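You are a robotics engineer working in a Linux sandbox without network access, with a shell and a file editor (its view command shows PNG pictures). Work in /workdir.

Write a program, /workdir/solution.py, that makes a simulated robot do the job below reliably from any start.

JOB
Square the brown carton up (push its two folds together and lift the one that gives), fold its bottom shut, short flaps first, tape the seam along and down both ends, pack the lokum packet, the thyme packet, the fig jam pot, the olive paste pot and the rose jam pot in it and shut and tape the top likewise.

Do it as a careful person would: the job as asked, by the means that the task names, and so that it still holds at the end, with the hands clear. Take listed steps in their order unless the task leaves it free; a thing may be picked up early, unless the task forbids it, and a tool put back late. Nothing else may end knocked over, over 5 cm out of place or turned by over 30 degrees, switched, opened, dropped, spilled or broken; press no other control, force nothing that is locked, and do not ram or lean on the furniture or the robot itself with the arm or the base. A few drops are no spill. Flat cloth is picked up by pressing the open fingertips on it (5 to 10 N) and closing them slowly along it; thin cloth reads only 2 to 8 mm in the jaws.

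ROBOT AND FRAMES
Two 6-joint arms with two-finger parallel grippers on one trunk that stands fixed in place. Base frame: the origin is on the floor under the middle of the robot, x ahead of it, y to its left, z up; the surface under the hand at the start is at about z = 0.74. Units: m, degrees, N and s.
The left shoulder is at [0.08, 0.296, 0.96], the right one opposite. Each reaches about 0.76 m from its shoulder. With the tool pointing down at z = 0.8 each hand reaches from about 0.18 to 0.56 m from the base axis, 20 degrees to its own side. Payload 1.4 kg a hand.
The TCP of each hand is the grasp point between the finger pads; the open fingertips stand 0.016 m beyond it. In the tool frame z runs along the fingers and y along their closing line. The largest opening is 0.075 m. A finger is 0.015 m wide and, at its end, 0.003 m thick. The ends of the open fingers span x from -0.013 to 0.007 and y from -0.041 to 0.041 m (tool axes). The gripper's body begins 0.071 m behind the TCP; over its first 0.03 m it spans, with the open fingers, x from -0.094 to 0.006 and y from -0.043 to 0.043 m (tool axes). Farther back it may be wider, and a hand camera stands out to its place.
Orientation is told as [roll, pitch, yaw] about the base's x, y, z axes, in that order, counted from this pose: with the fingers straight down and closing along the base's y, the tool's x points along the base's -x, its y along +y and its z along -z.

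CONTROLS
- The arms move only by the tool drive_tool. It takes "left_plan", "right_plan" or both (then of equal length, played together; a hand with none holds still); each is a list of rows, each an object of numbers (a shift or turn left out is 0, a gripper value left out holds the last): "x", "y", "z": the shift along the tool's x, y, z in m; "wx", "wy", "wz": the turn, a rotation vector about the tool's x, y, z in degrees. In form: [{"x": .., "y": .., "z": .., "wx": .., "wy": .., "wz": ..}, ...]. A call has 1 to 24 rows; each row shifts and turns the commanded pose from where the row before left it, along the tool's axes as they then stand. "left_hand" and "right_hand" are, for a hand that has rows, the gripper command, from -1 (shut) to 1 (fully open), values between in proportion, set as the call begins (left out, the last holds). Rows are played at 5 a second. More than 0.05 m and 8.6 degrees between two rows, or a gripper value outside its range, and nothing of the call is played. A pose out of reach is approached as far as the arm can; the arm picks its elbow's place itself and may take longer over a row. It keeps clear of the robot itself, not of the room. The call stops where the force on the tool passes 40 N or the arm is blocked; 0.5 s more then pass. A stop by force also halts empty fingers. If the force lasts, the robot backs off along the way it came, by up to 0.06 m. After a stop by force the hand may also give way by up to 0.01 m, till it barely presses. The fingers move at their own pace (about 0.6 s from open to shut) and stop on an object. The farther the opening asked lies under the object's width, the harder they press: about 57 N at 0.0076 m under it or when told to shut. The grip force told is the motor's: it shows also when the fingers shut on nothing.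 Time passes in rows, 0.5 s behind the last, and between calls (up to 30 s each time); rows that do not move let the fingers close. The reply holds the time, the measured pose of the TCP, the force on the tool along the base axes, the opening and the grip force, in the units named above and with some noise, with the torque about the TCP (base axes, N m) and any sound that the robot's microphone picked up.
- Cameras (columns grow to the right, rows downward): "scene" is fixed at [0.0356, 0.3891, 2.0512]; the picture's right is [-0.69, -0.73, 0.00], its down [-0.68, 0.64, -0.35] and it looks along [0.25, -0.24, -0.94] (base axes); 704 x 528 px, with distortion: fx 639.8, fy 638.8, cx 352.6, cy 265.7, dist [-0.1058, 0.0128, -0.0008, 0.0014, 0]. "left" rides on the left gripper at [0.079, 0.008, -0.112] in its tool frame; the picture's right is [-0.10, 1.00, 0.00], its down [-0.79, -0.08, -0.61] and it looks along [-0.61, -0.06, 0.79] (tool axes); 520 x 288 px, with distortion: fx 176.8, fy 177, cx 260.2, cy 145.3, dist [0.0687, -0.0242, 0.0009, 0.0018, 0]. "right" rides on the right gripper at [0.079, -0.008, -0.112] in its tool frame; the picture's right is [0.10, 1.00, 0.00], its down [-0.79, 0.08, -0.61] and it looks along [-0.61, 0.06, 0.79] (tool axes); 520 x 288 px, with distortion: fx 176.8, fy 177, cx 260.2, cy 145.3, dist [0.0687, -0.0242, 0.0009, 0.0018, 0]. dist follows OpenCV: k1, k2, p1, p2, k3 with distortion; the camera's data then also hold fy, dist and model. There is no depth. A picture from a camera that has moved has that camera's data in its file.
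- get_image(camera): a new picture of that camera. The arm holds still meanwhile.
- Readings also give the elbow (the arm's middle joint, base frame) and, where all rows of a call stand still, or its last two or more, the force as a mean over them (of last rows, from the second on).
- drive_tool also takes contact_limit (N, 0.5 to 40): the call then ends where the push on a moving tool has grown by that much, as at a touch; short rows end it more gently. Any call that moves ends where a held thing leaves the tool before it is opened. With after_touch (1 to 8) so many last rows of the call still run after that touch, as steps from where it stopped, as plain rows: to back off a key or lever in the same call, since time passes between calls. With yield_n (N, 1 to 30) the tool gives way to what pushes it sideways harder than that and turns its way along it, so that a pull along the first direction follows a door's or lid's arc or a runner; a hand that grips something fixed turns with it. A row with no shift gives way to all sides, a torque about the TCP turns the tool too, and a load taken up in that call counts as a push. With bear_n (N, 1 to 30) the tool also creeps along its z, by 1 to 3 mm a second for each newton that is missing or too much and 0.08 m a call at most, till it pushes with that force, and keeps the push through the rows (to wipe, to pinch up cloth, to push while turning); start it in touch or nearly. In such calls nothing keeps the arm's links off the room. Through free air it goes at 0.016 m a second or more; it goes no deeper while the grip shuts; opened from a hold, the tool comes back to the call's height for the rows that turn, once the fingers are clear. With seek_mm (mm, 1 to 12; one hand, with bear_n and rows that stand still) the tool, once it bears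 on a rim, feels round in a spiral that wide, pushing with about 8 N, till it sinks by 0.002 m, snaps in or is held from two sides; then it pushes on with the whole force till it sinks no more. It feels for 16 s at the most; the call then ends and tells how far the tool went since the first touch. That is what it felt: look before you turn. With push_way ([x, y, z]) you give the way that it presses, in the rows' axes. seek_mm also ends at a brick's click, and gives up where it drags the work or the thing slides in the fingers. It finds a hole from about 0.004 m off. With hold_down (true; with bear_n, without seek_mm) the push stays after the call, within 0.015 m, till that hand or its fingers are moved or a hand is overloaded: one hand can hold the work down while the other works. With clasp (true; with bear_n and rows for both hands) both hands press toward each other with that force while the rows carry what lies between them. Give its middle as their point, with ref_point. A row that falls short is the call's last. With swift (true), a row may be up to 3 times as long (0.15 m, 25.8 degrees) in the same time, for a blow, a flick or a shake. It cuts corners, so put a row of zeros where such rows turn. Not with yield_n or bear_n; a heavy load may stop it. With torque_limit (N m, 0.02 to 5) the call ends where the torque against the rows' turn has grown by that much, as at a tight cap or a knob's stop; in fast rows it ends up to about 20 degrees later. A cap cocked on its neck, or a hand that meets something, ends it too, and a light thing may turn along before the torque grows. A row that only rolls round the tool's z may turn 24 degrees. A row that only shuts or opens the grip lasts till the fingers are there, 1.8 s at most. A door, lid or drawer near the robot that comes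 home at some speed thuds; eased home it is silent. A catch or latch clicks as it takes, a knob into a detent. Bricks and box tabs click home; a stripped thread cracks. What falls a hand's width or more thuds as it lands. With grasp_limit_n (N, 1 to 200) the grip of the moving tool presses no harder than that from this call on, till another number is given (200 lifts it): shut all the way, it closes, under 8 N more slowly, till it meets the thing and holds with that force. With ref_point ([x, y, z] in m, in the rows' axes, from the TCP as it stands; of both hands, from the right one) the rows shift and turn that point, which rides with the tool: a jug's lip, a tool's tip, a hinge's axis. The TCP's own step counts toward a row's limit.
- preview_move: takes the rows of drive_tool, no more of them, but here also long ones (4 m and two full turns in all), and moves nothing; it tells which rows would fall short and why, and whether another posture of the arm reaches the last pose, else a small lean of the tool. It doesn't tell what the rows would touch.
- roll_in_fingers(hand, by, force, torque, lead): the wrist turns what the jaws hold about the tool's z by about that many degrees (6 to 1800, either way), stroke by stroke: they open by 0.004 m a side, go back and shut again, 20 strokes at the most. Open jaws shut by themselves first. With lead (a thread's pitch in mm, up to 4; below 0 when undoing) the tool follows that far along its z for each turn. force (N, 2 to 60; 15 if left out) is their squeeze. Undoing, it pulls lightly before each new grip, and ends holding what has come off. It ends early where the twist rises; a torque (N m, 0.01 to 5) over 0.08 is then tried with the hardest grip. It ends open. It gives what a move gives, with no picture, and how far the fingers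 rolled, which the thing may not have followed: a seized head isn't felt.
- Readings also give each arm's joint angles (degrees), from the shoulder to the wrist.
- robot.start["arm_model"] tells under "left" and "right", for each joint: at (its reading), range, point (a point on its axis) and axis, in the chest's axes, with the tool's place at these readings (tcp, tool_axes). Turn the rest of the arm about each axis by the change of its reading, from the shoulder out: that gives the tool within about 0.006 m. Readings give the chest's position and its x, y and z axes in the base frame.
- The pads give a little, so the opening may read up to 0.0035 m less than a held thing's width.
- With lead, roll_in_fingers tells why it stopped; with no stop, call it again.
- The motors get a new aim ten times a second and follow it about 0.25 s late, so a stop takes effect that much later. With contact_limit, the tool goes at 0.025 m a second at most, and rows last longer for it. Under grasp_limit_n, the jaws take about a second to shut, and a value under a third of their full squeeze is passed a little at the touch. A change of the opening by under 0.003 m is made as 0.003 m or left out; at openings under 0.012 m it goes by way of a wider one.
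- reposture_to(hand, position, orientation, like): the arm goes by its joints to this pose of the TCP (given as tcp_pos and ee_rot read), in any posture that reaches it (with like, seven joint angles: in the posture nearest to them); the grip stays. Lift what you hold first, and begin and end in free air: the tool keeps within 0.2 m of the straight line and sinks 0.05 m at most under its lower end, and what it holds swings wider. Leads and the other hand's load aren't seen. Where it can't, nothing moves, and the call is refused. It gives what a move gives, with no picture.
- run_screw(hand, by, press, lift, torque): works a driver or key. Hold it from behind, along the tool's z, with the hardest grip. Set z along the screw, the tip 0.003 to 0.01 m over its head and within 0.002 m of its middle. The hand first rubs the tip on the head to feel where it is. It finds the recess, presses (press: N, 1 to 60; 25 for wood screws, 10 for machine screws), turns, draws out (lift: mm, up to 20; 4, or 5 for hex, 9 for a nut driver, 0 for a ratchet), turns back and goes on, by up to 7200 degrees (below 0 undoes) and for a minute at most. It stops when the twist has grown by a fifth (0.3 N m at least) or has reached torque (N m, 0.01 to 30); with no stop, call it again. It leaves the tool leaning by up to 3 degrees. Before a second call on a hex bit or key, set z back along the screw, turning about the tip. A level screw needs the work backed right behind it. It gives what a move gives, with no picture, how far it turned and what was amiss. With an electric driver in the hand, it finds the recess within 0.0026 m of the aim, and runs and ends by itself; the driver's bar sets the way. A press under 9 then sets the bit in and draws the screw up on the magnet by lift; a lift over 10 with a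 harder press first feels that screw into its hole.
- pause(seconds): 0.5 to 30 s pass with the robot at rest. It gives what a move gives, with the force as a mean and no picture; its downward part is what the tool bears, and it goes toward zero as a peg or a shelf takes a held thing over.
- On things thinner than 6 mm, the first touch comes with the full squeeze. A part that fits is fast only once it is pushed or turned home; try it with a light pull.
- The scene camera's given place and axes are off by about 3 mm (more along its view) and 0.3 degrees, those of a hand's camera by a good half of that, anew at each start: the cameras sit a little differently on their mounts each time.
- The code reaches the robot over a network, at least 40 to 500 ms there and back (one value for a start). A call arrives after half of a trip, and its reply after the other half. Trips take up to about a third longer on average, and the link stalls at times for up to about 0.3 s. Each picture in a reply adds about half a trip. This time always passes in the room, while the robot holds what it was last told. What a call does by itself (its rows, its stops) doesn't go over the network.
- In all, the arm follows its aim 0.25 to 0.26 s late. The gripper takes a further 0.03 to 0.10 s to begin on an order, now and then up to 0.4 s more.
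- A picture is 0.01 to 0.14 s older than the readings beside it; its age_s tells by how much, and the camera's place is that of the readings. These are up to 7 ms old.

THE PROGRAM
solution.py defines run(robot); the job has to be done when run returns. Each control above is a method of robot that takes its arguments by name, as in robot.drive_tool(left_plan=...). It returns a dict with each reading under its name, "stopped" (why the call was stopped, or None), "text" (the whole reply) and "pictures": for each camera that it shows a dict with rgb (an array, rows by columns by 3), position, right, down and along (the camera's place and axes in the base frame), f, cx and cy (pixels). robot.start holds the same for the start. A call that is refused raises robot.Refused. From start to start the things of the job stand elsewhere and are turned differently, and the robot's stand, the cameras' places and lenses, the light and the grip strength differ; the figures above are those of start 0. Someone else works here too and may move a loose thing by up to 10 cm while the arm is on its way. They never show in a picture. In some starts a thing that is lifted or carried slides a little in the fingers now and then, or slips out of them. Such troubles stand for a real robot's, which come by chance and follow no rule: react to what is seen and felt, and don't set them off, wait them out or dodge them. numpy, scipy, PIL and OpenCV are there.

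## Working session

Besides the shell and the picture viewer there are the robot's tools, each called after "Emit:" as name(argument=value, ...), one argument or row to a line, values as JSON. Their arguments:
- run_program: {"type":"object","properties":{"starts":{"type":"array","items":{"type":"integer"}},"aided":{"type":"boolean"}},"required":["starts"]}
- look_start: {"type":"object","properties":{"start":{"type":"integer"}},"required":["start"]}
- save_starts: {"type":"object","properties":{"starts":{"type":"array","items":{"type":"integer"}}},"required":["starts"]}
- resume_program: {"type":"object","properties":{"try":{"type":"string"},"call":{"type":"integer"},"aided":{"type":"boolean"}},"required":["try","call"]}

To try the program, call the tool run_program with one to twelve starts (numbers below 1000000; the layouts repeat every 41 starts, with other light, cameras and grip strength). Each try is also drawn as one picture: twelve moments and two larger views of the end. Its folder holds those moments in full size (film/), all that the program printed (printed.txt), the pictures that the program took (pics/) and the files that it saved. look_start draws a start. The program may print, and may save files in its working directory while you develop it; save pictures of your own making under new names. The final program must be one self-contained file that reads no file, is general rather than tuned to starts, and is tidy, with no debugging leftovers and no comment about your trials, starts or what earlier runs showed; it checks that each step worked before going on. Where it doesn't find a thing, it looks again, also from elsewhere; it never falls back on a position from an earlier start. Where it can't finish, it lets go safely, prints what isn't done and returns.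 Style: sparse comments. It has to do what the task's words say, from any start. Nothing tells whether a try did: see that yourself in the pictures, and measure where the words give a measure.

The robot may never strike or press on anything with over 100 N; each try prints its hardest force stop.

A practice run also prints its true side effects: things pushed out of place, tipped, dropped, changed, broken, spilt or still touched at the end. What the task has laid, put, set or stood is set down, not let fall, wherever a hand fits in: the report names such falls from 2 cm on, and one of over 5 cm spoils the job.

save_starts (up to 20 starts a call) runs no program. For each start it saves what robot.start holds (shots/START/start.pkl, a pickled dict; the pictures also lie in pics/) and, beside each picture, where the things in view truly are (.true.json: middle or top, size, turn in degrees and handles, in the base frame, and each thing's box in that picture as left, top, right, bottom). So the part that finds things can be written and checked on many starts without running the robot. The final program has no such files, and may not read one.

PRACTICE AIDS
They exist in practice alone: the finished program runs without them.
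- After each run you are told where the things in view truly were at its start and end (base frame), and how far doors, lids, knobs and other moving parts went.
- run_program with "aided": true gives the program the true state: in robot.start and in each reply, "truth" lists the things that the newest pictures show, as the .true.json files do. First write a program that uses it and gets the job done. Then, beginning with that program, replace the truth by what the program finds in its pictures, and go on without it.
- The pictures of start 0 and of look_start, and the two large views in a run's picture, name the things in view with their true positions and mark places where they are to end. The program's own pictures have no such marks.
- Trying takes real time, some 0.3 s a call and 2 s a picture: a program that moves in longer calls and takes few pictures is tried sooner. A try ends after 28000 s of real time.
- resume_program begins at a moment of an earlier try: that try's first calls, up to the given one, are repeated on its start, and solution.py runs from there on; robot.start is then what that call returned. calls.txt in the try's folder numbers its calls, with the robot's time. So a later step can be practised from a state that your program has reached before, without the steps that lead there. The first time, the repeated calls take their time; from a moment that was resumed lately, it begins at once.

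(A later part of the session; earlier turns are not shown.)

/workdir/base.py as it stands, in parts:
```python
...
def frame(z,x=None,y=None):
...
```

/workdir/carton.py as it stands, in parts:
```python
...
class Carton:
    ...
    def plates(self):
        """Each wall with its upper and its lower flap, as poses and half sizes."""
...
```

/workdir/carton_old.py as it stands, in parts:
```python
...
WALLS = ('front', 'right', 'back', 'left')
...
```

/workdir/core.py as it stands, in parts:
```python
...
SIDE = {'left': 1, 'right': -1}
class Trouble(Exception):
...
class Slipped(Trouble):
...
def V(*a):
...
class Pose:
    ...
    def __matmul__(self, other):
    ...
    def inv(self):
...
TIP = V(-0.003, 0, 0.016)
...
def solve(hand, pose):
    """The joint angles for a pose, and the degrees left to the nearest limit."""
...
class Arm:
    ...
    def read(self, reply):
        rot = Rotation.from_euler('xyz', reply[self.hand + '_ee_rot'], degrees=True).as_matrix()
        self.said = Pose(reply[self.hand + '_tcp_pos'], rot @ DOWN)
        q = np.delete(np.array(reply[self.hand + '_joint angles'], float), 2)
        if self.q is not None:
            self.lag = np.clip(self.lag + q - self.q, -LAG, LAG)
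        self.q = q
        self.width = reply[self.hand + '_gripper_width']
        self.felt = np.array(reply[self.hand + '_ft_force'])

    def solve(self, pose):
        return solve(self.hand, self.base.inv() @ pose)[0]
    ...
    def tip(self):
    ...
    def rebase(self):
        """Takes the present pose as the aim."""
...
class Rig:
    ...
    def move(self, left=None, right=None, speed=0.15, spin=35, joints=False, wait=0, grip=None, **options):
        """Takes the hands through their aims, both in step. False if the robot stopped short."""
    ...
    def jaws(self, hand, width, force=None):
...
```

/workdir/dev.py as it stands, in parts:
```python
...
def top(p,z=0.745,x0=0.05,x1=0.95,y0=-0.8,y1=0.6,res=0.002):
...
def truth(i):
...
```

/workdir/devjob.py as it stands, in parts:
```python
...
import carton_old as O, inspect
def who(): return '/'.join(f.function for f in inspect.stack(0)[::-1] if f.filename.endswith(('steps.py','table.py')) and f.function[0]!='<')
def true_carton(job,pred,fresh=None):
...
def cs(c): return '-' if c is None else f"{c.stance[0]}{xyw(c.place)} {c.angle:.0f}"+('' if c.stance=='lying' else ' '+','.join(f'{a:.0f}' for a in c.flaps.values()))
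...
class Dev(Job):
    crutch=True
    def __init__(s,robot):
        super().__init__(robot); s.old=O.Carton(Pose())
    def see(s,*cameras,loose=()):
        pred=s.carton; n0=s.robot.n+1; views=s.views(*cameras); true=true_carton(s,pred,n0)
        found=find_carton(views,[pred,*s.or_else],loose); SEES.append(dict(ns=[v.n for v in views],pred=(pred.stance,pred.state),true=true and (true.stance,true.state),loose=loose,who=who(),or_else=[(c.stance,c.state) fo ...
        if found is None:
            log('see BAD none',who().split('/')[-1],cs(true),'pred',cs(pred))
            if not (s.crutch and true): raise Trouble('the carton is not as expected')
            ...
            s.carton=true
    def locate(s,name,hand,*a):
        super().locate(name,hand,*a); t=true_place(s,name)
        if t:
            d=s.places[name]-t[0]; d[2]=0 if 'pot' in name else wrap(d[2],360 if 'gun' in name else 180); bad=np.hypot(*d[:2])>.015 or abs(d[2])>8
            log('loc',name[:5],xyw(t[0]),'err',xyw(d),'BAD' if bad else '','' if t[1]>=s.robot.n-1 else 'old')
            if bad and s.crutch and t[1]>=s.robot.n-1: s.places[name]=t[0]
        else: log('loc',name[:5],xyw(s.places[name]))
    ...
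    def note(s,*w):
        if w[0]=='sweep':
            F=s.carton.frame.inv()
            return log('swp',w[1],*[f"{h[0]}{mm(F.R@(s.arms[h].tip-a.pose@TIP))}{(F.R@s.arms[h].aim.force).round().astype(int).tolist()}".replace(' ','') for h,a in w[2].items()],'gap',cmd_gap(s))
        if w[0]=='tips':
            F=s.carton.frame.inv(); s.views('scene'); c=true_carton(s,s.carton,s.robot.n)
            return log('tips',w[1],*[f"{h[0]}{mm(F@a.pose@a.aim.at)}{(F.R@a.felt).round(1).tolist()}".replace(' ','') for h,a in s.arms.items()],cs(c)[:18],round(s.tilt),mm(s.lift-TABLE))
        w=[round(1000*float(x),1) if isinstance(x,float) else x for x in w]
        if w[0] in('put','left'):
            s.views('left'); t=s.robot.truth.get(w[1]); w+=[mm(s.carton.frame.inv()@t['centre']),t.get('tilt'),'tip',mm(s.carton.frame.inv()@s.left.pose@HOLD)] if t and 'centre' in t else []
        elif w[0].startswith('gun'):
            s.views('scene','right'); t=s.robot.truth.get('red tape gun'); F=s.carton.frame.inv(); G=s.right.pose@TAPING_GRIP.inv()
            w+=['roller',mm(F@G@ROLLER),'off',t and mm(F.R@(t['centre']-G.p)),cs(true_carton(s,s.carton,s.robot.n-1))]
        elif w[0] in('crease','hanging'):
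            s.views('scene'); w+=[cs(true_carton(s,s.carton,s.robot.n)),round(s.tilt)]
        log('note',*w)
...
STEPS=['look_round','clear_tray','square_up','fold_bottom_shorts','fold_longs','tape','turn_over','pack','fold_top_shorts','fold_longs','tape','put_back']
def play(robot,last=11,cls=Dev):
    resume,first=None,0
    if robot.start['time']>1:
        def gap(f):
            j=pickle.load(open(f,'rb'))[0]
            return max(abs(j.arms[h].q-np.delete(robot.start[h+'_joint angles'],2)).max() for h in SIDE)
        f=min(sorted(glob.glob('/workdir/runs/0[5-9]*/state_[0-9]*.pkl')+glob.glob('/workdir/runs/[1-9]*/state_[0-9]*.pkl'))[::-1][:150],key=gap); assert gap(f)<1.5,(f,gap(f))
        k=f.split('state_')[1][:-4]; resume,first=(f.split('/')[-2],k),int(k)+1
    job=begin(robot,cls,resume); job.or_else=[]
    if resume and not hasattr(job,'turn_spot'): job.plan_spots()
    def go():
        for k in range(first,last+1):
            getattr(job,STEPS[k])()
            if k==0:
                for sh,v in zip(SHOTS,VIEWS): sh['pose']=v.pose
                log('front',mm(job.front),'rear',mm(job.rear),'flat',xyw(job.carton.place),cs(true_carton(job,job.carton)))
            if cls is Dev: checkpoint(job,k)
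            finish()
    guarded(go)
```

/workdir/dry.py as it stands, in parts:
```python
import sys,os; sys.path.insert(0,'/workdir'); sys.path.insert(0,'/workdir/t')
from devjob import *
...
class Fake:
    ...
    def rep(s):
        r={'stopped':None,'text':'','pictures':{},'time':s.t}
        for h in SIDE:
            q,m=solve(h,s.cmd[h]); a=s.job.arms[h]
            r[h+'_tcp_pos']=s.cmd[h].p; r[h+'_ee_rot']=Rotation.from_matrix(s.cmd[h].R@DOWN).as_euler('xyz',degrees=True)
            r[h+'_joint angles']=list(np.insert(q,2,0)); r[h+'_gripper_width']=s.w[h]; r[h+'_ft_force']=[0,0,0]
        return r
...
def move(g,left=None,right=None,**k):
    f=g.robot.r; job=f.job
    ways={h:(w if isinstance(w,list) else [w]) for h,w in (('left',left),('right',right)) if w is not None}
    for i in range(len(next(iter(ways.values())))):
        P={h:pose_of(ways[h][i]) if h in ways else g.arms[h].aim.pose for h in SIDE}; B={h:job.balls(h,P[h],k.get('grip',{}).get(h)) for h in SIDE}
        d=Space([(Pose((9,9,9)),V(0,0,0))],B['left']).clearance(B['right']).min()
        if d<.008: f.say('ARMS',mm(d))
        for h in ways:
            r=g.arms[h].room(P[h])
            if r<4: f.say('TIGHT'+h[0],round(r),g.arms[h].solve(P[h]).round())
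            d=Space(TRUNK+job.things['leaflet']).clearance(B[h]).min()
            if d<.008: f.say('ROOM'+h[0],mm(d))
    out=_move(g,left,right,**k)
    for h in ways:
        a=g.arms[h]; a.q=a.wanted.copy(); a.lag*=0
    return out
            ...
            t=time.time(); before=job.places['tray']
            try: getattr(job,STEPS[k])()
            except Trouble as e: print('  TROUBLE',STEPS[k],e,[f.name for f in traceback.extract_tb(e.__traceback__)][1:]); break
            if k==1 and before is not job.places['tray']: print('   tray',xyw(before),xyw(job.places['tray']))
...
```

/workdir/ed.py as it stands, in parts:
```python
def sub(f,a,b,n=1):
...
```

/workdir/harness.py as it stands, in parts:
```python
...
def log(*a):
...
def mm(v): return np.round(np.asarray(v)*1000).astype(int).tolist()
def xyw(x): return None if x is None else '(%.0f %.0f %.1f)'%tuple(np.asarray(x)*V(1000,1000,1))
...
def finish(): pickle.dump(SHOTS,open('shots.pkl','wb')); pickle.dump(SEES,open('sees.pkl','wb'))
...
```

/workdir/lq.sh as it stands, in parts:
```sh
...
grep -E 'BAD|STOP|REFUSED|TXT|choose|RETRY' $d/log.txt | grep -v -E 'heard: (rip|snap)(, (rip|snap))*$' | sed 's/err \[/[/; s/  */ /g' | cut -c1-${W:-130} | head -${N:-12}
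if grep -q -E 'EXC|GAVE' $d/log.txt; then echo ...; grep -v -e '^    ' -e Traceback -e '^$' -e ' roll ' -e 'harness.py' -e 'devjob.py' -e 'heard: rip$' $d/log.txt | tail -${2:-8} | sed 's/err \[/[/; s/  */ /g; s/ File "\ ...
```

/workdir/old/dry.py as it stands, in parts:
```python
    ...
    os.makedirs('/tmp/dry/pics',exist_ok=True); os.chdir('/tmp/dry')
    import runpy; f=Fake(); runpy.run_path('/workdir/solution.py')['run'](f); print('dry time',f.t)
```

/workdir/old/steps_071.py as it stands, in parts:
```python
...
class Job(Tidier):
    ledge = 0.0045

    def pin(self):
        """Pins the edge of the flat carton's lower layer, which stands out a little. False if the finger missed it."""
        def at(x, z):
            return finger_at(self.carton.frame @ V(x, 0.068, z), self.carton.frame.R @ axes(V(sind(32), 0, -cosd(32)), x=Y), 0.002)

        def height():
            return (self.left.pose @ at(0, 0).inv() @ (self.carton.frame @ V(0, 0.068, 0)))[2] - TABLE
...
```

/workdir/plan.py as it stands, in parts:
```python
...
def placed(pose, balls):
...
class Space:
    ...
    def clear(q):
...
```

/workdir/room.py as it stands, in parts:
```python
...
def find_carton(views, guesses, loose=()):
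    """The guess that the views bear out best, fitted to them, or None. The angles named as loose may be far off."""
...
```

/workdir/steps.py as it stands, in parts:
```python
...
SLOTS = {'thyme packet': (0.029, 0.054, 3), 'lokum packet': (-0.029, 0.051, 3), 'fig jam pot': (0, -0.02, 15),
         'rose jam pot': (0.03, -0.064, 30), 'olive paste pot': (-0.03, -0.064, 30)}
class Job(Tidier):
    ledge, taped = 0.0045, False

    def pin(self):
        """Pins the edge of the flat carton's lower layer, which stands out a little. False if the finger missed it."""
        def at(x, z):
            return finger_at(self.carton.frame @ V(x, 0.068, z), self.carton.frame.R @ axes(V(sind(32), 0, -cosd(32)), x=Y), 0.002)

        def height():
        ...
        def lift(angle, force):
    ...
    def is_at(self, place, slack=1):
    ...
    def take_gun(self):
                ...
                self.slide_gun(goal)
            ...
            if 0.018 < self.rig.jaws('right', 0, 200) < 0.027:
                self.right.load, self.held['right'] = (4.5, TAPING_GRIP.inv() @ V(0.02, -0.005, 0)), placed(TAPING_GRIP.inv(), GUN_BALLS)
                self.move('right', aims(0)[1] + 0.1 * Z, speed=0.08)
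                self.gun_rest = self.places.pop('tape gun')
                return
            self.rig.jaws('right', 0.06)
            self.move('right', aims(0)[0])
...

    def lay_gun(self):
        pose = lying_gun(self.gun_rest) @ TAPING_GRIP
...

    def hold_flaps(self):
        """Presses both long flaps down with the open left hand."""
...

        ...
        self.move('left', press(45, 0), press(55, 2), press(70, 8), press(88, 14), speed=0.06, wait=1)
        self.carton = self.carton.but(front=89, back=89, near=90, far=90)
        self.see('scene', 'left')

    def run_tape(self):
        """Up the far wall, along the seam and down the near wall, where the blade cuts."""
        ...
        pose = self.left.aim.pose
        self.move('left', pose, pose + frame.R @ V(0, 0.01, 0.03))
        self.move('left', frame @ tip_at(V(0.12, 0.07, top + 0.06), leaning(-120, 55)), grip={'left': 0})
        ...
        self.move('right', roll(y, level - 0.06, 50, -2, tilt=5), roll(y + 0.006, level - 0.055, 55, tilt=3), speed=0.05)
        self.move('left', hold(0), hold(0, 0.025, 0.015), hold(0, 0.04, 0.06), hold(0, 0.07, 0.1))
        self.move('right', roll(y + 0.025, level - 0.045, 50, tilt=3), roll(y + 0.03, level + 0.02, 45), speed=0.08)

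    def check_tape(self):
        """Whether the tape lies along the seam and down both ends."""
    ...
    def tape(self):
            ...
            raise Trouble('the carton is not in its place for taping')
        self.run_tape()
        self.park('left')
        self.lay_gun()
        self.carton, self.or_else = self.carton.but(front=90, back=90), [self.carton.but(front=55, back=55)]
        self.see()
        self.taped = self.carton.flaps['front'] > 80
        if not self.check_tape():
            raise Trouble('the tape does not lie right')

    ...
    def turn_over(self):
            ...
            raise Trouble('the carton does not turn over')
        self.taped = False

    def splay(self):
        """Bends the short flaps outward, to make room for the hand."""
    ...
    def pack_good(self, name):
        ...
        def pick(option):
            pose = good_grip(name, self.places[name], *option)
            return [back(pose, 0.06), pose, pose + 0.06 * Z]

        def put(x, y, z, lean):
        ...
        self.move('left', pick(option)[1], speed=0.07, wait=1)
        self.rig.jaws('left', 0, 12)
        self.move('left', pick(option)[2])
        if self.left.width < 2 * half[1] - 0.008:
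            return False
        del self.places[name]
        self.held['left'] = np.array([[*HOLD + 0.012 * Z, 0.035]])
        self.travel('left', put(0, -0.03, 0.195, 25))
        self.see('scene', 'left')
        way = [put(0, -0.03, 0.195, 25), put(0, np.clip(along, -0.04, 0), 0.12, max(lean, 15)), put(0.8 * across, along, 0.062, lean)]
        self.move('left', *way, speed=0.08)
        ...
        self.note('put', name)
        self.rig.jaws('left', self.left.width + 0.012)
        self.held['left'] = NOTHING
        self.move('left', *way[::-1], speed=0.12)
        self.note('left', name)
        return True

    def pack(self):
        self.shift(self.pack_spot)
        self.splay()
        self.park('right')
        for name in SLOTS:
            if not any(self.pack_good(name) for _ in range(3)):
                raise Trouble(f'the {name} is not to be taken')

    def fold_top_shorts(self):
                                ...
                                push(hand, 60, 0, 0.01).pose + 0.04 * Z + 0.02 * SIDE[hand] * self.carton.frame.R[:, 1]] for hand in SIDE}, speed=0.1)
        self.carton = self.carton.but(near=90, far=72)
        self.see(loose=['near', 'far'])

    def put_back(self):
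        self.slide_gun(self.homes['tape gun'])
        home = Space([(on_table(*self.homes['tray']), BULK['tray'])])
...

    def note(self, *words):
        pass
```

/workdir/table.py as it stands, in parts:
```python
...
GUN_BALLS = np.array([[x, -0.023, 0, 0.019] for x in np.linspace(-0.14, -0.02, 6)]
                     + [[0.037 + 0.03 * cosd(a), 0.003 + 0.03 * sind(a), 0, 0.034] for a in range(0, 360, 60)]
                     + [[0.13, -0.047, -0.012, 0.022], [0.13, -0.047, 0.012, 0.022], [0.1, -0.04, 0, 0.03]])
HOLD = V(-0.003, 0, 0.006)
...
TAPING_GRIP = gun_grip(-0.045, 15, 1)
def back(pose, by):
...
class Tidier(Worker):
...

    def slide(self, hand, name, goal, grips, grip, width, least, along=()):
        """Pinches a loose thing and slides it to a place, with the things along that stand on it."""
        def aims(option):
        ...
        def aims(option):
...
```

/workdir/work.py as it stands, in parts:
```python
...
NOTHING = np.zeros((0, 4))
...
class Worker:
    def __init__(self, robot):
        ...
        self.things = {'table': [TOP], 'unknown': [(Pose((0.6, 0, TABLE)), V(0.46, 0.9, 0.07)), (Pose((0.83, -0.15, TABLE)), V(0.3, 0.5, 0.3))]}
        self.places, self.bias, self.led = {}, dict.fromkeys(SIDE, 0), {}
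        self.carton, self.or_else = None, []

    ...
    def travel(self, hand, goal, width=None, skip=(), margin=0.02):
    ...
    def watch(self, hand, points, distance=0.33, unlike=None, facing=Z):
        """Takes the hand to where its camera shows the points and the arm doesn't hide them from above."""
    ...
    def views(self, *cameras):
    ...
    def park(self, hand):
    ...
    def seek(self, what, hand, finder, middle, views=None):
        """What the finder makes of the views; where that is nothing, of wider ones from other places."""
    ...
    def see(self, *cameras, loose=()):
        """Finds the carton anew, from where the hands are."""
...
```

```bash
cd /workdir; cp steps.py old/steps_073.py; cp work.py old/work_073.py; cat ed.py; cat > t/e1.py <<'EOF'
import sys; sys.path.insert(0,'/workdir')
from ed import *
def S(f,a,b):
    s=open(f).read(); assert s.count(a)==1,(f,a,s.count(a)); open(f,'w').write(s.replace(a,b))
S('core.py',"""        self.felt = np.array(reply[self.hand + '_ft_force'])
""","""        self.felt = np.array(reply[self.hand + '_ft_force'])
        self.grips = self.width > 0.001 and reply[self.hand + '_grip_force'] > 3
""")
S('dry.py',"r[h+'_ft_force']=[0,0,0]","r[h+'_ft_force']=[0,0,0]; r[h+'_grip_force']=9")
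S('work.py',"""        self.places, self.bias, self.led = {}, dict.fromkeys(SIDE, 0), {}
""","""        self.places, self.taken, self.bias, self.led = {}, {}, dict.fromkeys(SIDE, 0), {}
""")
S('steps.py',"""                self.right.load, self.held['right'] = (4.5, TAPING_GRIP.inv() @ V(0.02, -0.005, 0)), placed(TAPING_GRIP.inv(), GUN_BALLS)
                self.move('right', aims(0)[1] + 0.1 * Z, speed=0.08)
                self.gun_rest = self.places.pop('tape gun')
                return
""","""                self.right.load = (4.5, TAPING_GRIP.inv() @ V(0.02, -0.005, 0))
                return self.lift('right', 'tape gun', placed(TAPING_GRIP.inv(), GUN_BALLS), 0.1)
""")
s=open('steps.py').read(); a=s.index("    def lay_gun(self):"); b=s.index("    def hold_flaps(self):"); open('steps.py','w').write(s[:a]+s[b:])
S('steps.py',"        self.lay_gun()\n","        self.put_down('right')\n")
S('table.py',"""    def slide(self, hand, name""",'''    def lift(self, hand, name, balls, height):
        pose = self.arms[hand].aim.pose
        self.taken[hand], self.held[hand] = (name, self.places.pop(name), pose), balls
        self.move(hand, pose + height * Z, speed=0.08)
        if self.arms[hand].width < 0.012:
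            raise Slipped(f'the {name} has slipped out')

    def put_down(self, hand):
        """Puts what the hand carries back where it took it."""
        arm, (name, place, pose) = self.arms[hand], self.taken[hand]
        self.travel(hand, pose + 0.08 * Z, skip=['tray'])
        self.move(hand, pose + 0.012 * Z, speed=0.1)
        self.move(hand, pose, speed=0.03)
        self.unload(hand)
        self.places[name] = place
        self.move(hand, pose - 0.002 * Z, speed=0.03)
        self.rig.jaws(hand, max(0.06, arm.width + 0.02))
        self.move(hand, pose + 0.07 * Z)

    def unload(self, hand):
        self.arms[hand].load, self.held[hand] = None, NOTHING
        return self.taken.pop(hand)[0]

    def slide(self, hand, name''')
S('steps.py',"""            return [back(pose, 0.06), pose, pose + 0.06 * Z]
""","""            return [back(pose, 0.06), pose, pose + 0.06 * Z]
""")
S('steps.py',"""        self.rig.jaws('left', 0, 12)
        self.move('left', pick(option)[2])
        if self.left.width < 2 * half[1] - 0.008:
            return False
        del self.places[name]
        self.held['left'] = np.array([[*HOLD + 0.012 * Z, 0.035]])
        self.travel('left', put(0, -0.03, 0.195, 25))
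        self.see('scene', 'left')
""","""        if abs(self.rig.jaws('left', 0, 12) - 2 * half[1] + 0.001) > 0.007:
            raise Trouble(f'the {name} is not to be taken')
        self.lift('left', name, np.array([[*HOLD + 0.012 * Z, 0.035]]), 0.06)
        self.travel('left', put(0, -0.03, 0.195, 25))
        self.see('scene', 'left')
        if not self.is_at(self.pack_spot, 3.5):
            raise Trouble('the carton is not in its place for packing')
""")
S('steps.py',"""        self.rig.jaws('left', self.left.width + 0.012)
        self.held['left'] = NOTHING
        self.move('left', *way[::-1], speed=0.12)
        self.note('left', name)
        return True
""","""        if not self.left.grips or self.left.tip[2] - self.left.aim.pose.__matmul__(TIP)[2] > 0.016:
            raise Trouble(f'the {name} does not get to the floor of the carton')
        self.rig.jaws('left', self.left.width + 0.012)
        self.unload('left')
        self.move('left', *way[::-1], speed=0.12)
        self.note('left', name)
""".replace("self.left.tip[2] - self.left.aim.pose.__matmul__(TIP)[2]","(self.left.tip - self.left.aim.pose @ TIP)[2]"))
S('steps.py',"""        self.splay()
        self.park('right')
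        for name in SLOTS:
            if not any(self.pack_good(name) for _ in range(3)):
                raise Trouble(f'the {name} is not to be taken')
""","""        if max(self.carton.flaps['near'], self.carton.flaps['far']) > -22:
            self.splay()
        self.park('right')
        for name in SLOTS:
            if name in self.places:
                self.pack_good(name)
""")
S('steps.py',"""        self.carton = self.carton.but(near=90, far=72)
        self.see(loose=['near', 'far'])
""","""        self.carton = self.carton.but(near=90, far=72)
        self.see(loose=['near', 'far'])
        if min(self.carton.flaps['near'], self.carton.flaps['far']) < 55:
            raise Trouble('the short flaps do not stay folded')
""")
S('steps.py',"""        self.run_tape()
        self.park('left')
        self.put_down('right')
        self.carton, self.or_else = self.carton.but(front=90, back=90), [self.carton.but(front=55, back=55)]
        self.see()
        self.taped = self.carton.flaps['front'] > 80
        if not self.check_tape():
""","""        self.carton, self.or_else = self.carton.but(front=90, back=90), [self.carton.but(front=45, back=53)]
        self.run_tape()
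        self.park('left')
        self.put_down('right')
        self.see()
        if self.carton.flaps['front'] < 80 or not self.check_tape():
""")
S('steps.py',"""        self.taped = False

""","\n")
S('steps.py',"    ledge, taped = 0.0045, False","    ledge = 0.0045")
S('steps.py',"""    def note(self, *words):
        pass""",'''    def let_go(self):
        """Eases off, puts down what the hands carry and takes them clear."""
        for hand, arm in self.arms.items():
            if hand in self.taken and not arm.grips:
                self.places[self.unload(hand)] = V(*arm.tip[:2], 0)
            arm.rebase()
            self.move(hand, arm.aim.pose, wait=1)
            if hand in self.taken:
                continue
            if arm.grips:
                self.rig.jaws(hand, arm.width + 0.022)
            self.move(hand, back(arm.aim.pose, 0.04) + 0.04 * Z, speed=0.08)
        for hand in sorted(SIDE, key=self.taken.__contains__):
            if hand in self.taken:
                self.put_down(hand)
            self.park(hand)

    def recover(self):
        self.let_go()
        if 'unknown' not in self.things:
            guesses = [self.carton, *self.or_else]
            loose = () if min(self.carton.flaps.values()) > 85 else ('angle', *WALLS)
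            self.watch('left', np.array([pose.p for pose, _ in self.carton.plates()]), 0.36)
            self.carton = self.seek('carton', 'left', lambda views: find_carton(views, guesses, loose), self.carton.place)
            self.or_else = []
            self.park('left')

    def do(self, step):
        """Does a step; after a mishap it lets go, looks at how things stand and goes on from there."""
        for attempt in range(4):
            try:
                if attempt:
                    self.recover()
                return step()
            except (Trouble, self.robot.Refused) as trouble:
                self.note('trouble', trouble)
                why = trouble
        raise Trouble(why)

    def note(self, *words):
        pass


def run(robot):
    job = Job(robot)
    steps = [(job.look_round, 'finding the things'), (job.clear_tray, 'making room'), (job.square_up, 'squaring the carton up'),
             (job.fold_bottom_shorts, 'the short bottom flaps'), (job.fold_longs, 'the long bottom flaps'), (job.tape, 'taping the bottom'),
             (job.turn_over, 'turning the carton over'), (job.pack, 'packing'), (job.fold_top_shorts, 'the short top flaps'),
             (job.fold_longs, 'the long top flaps'), (job.tape, 'taping the top'), (job.put_back, 'putting the tape gun and the tray back')]
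    for done, (step, _) in enumerate(steps):
        try:
            job.do(step)
        except Trouble as trouble:
            with suppress(Trouble, robot.Refused):
                job.let_go()
            print(f'Stopped: {trouble}. Not done: ' + ', '.join(what for _, what in steps[done:]) + '.')
            return
    print('The carton is packed and taped.')''')
S('steps.py',"""        self.carton = self.carton.but(front=89, back=89, near=90, far=90)
        self.see('scene', 'left')
""","""        loose, self.carton = self.carton, self.carton.but(front=89, back=89, near=90, far=90)
        self.see('scene', 'left')
        self.or_else = [loose]
""")
S('steps.py',"""        self.carton, self.or_else = self.carton.but(front=90, back=90), [self.carton.but(front=45, back=53)]
""","""        self.carton = self.carton.but(front=90, back=90)
""")
S('devjob.py',"            getattr(job,STEPS[k])()\n","            job.do(getattr(job,STEPS[k]))\n")
S('devjob.py',"    crutch=True","    crutch=False")
S('devjob.py',"job.or_else=[]\n","job.or_else=[]; job.taken={}\n")
S('devjob.py',"""        if w[0]=='tips':""","""        if w[0]=='trouble':
            s.views('scene','left','right'); finish()
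            return log('RETRY',w[1],'/'.join(f'{f.name}:{f.lineno}' for f in traceback.extract_tb(w[1].__traceback__)[1:]),cs(true_carton(s,s.carton,s.robot.n-2)),[(k,mm(t['centre']),t.get('yaw'),t.get('tilt')) for k,t in s.robot.truth.items() if k.endswith(tuple(v[0] for v in s.taken.values())) and 'centre' in t])
        if w[0]=='tips':""")
S('devjob.py',"""    def locate(s,name,hand,*a):
        super()""","""    def recover(s):
        super().recover(); log('recovered',cs(s.carton),'true',s.carton and cs(true_carton(s,s.carton,s.robot.n-12)))
    def locate(s,name,hand,*a):
        super()""")
EOF
python t/e1.py && OMP_NUM_THREADS=1 python dry.py 123456789ab 34 13 4
```

```text
def sub(f,a,b,n=1):
    s=open(f).read(); assert s.count(a)>=1,(f,a); open(f,'w').write(s.replace(a,b) if n==0 else s.replace(a,b,n))
def between(f,a,b,new):
    s=open(f).read(); i=s.index(a); j=s.index(b,i+1) if b else len(s); open(f,'w').write(s[:i]+new+s[j:])
layout 34 front 218 rear 628
   ROOMr tape/run_tape 7
   TIGHTl tape/run_tape 1 [ 24.  61.  32.  74.  39. -74.]
   time 961
layout 13 front 222 rear 606
   tray (485 126 -75.0) (546 206 -30.0)
   ROOMr tape/run_tape 7
   TIGHTl tape/run_tape 1 [ 24.  61.  32.  74.  39. -74.]
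   time 1030
layout 4 front 166 rear 547
   ROOMl square_up/open_flat/pin -2
   ROOMl square_up/open_flat 4
   ROOMr square_up/stand_up -2
   ROOMr tape/run_tape -3
   TIGHTl tape/run_tape 3 [ 24.  58.  38.  71.  39. -73.]
   time 969
```

```bash
cd /workdir; cat > t/e1.py <<'EOF'
import sys; sys.path.insert(0,'/workdir')
from ed import *
sub('steps.py',"pose + frame.R @ V(0, 0.01, 0.03))","pose + frame.R @ V(0, 0.02, 0.022))")
sub('dry.py',"g.arms[h].solve(P[h]).round())","g.arms[h].solve(P[h]).round(),mm(job.carton.frame.inv()@P[h]@TIP),xyw(job.carton.place))")
EOF
python t/e1.py; OMP_NUM_THREADS=1 python dry.py 12345 34
cat > build.py <<'EOF'
"""python build.py [out]: joins the modules into one file"""
import re,sys
out=[]
for m in 'core carton plan sight eyes room work table steps'.split():
    s=open(f'/workdir/{m}.py').read()
    s=re.sub(r'^from \w+ import \*\n+','',s)
    s=re.sub(r'\n    def note\(self, \*words\):\n        pass\n','',s)
    s=re.sub(r'^ *(self\.note\(|hs = |hs\.append).*\n','',s,flags=re.M)
    out.append(s.strip('\n'))
head='"""Squares a flat carton up, tapes its bottom, packs five goods in it and tapes its top."""\n'
s=head+'\n\n\n'.join(out)+'\n'
assert 'note' not in s
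open(sys.argv[1] if len(sys.argv)>1 else '/workdir/solution.py','w').write(s); compile(s,'s','exec'); print(len(s.split('\n')),'lines')
EOF
cat > stub.py <<'EOF'
import sys; sys.path.insert(0,'/workdir')
from devjob import *
def run(robot): play(robot)
EOF
python build.py t/final.py; head -12 sight.py; head -8 eyes.py; python -m pyflakes t/final.py 2>&1 | head
```

```text
layout 34 front 218 rear 628
   ROOMr tape/run_tape 7
   time 448
2231 lines
from plan import *

# ---------------------------------------------------------------- pictures

CORNERS = np.array([[a, b, c] for a in (-1, 1) for b in (-1, 1) for c in (-1, 1)], float)


def tones(rgb):
    """Brightness, redness and yellowness."""
    r, g, b = np.moveaxis(np.log(rgb + np.float32(3)), -1, 0)
    return np.stack([(r + g + b) / 3, r - b, g - (r + b) / 2], -1)

from sight import *

# ---------------------------------------------------------------- the cameras, and finding the arms' errors

SCENE_SPREAD = V(0.3, 0.3, 0.3, 0.003, 0.003, 0.004)


def given_pose(picture):
python3.13: No module named pyflakes
```

```bash
cd /workdir; OMP_NUM_THREADS=1 python dry.py 123456789a 34
```

```text
layout 34 front 218 rear 628
   ROOMr tape/run_tape 7
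   TIGHTl tape/run_tape 1 [ 24.  61.  32.  74.  39. -74.] [100, -25, 177] (422 -80 46.0)
   time 934
```

```bash
cd /workdir; sed -i 's/hold(0, 0.04, 0.06), hold(0, 0.07, 0.1))/hold(0, 0.04, 0.06), hold(0, 0.06, 0.085))/' steps.py; cp stub.py solution.py
```

```text
(no output)
```

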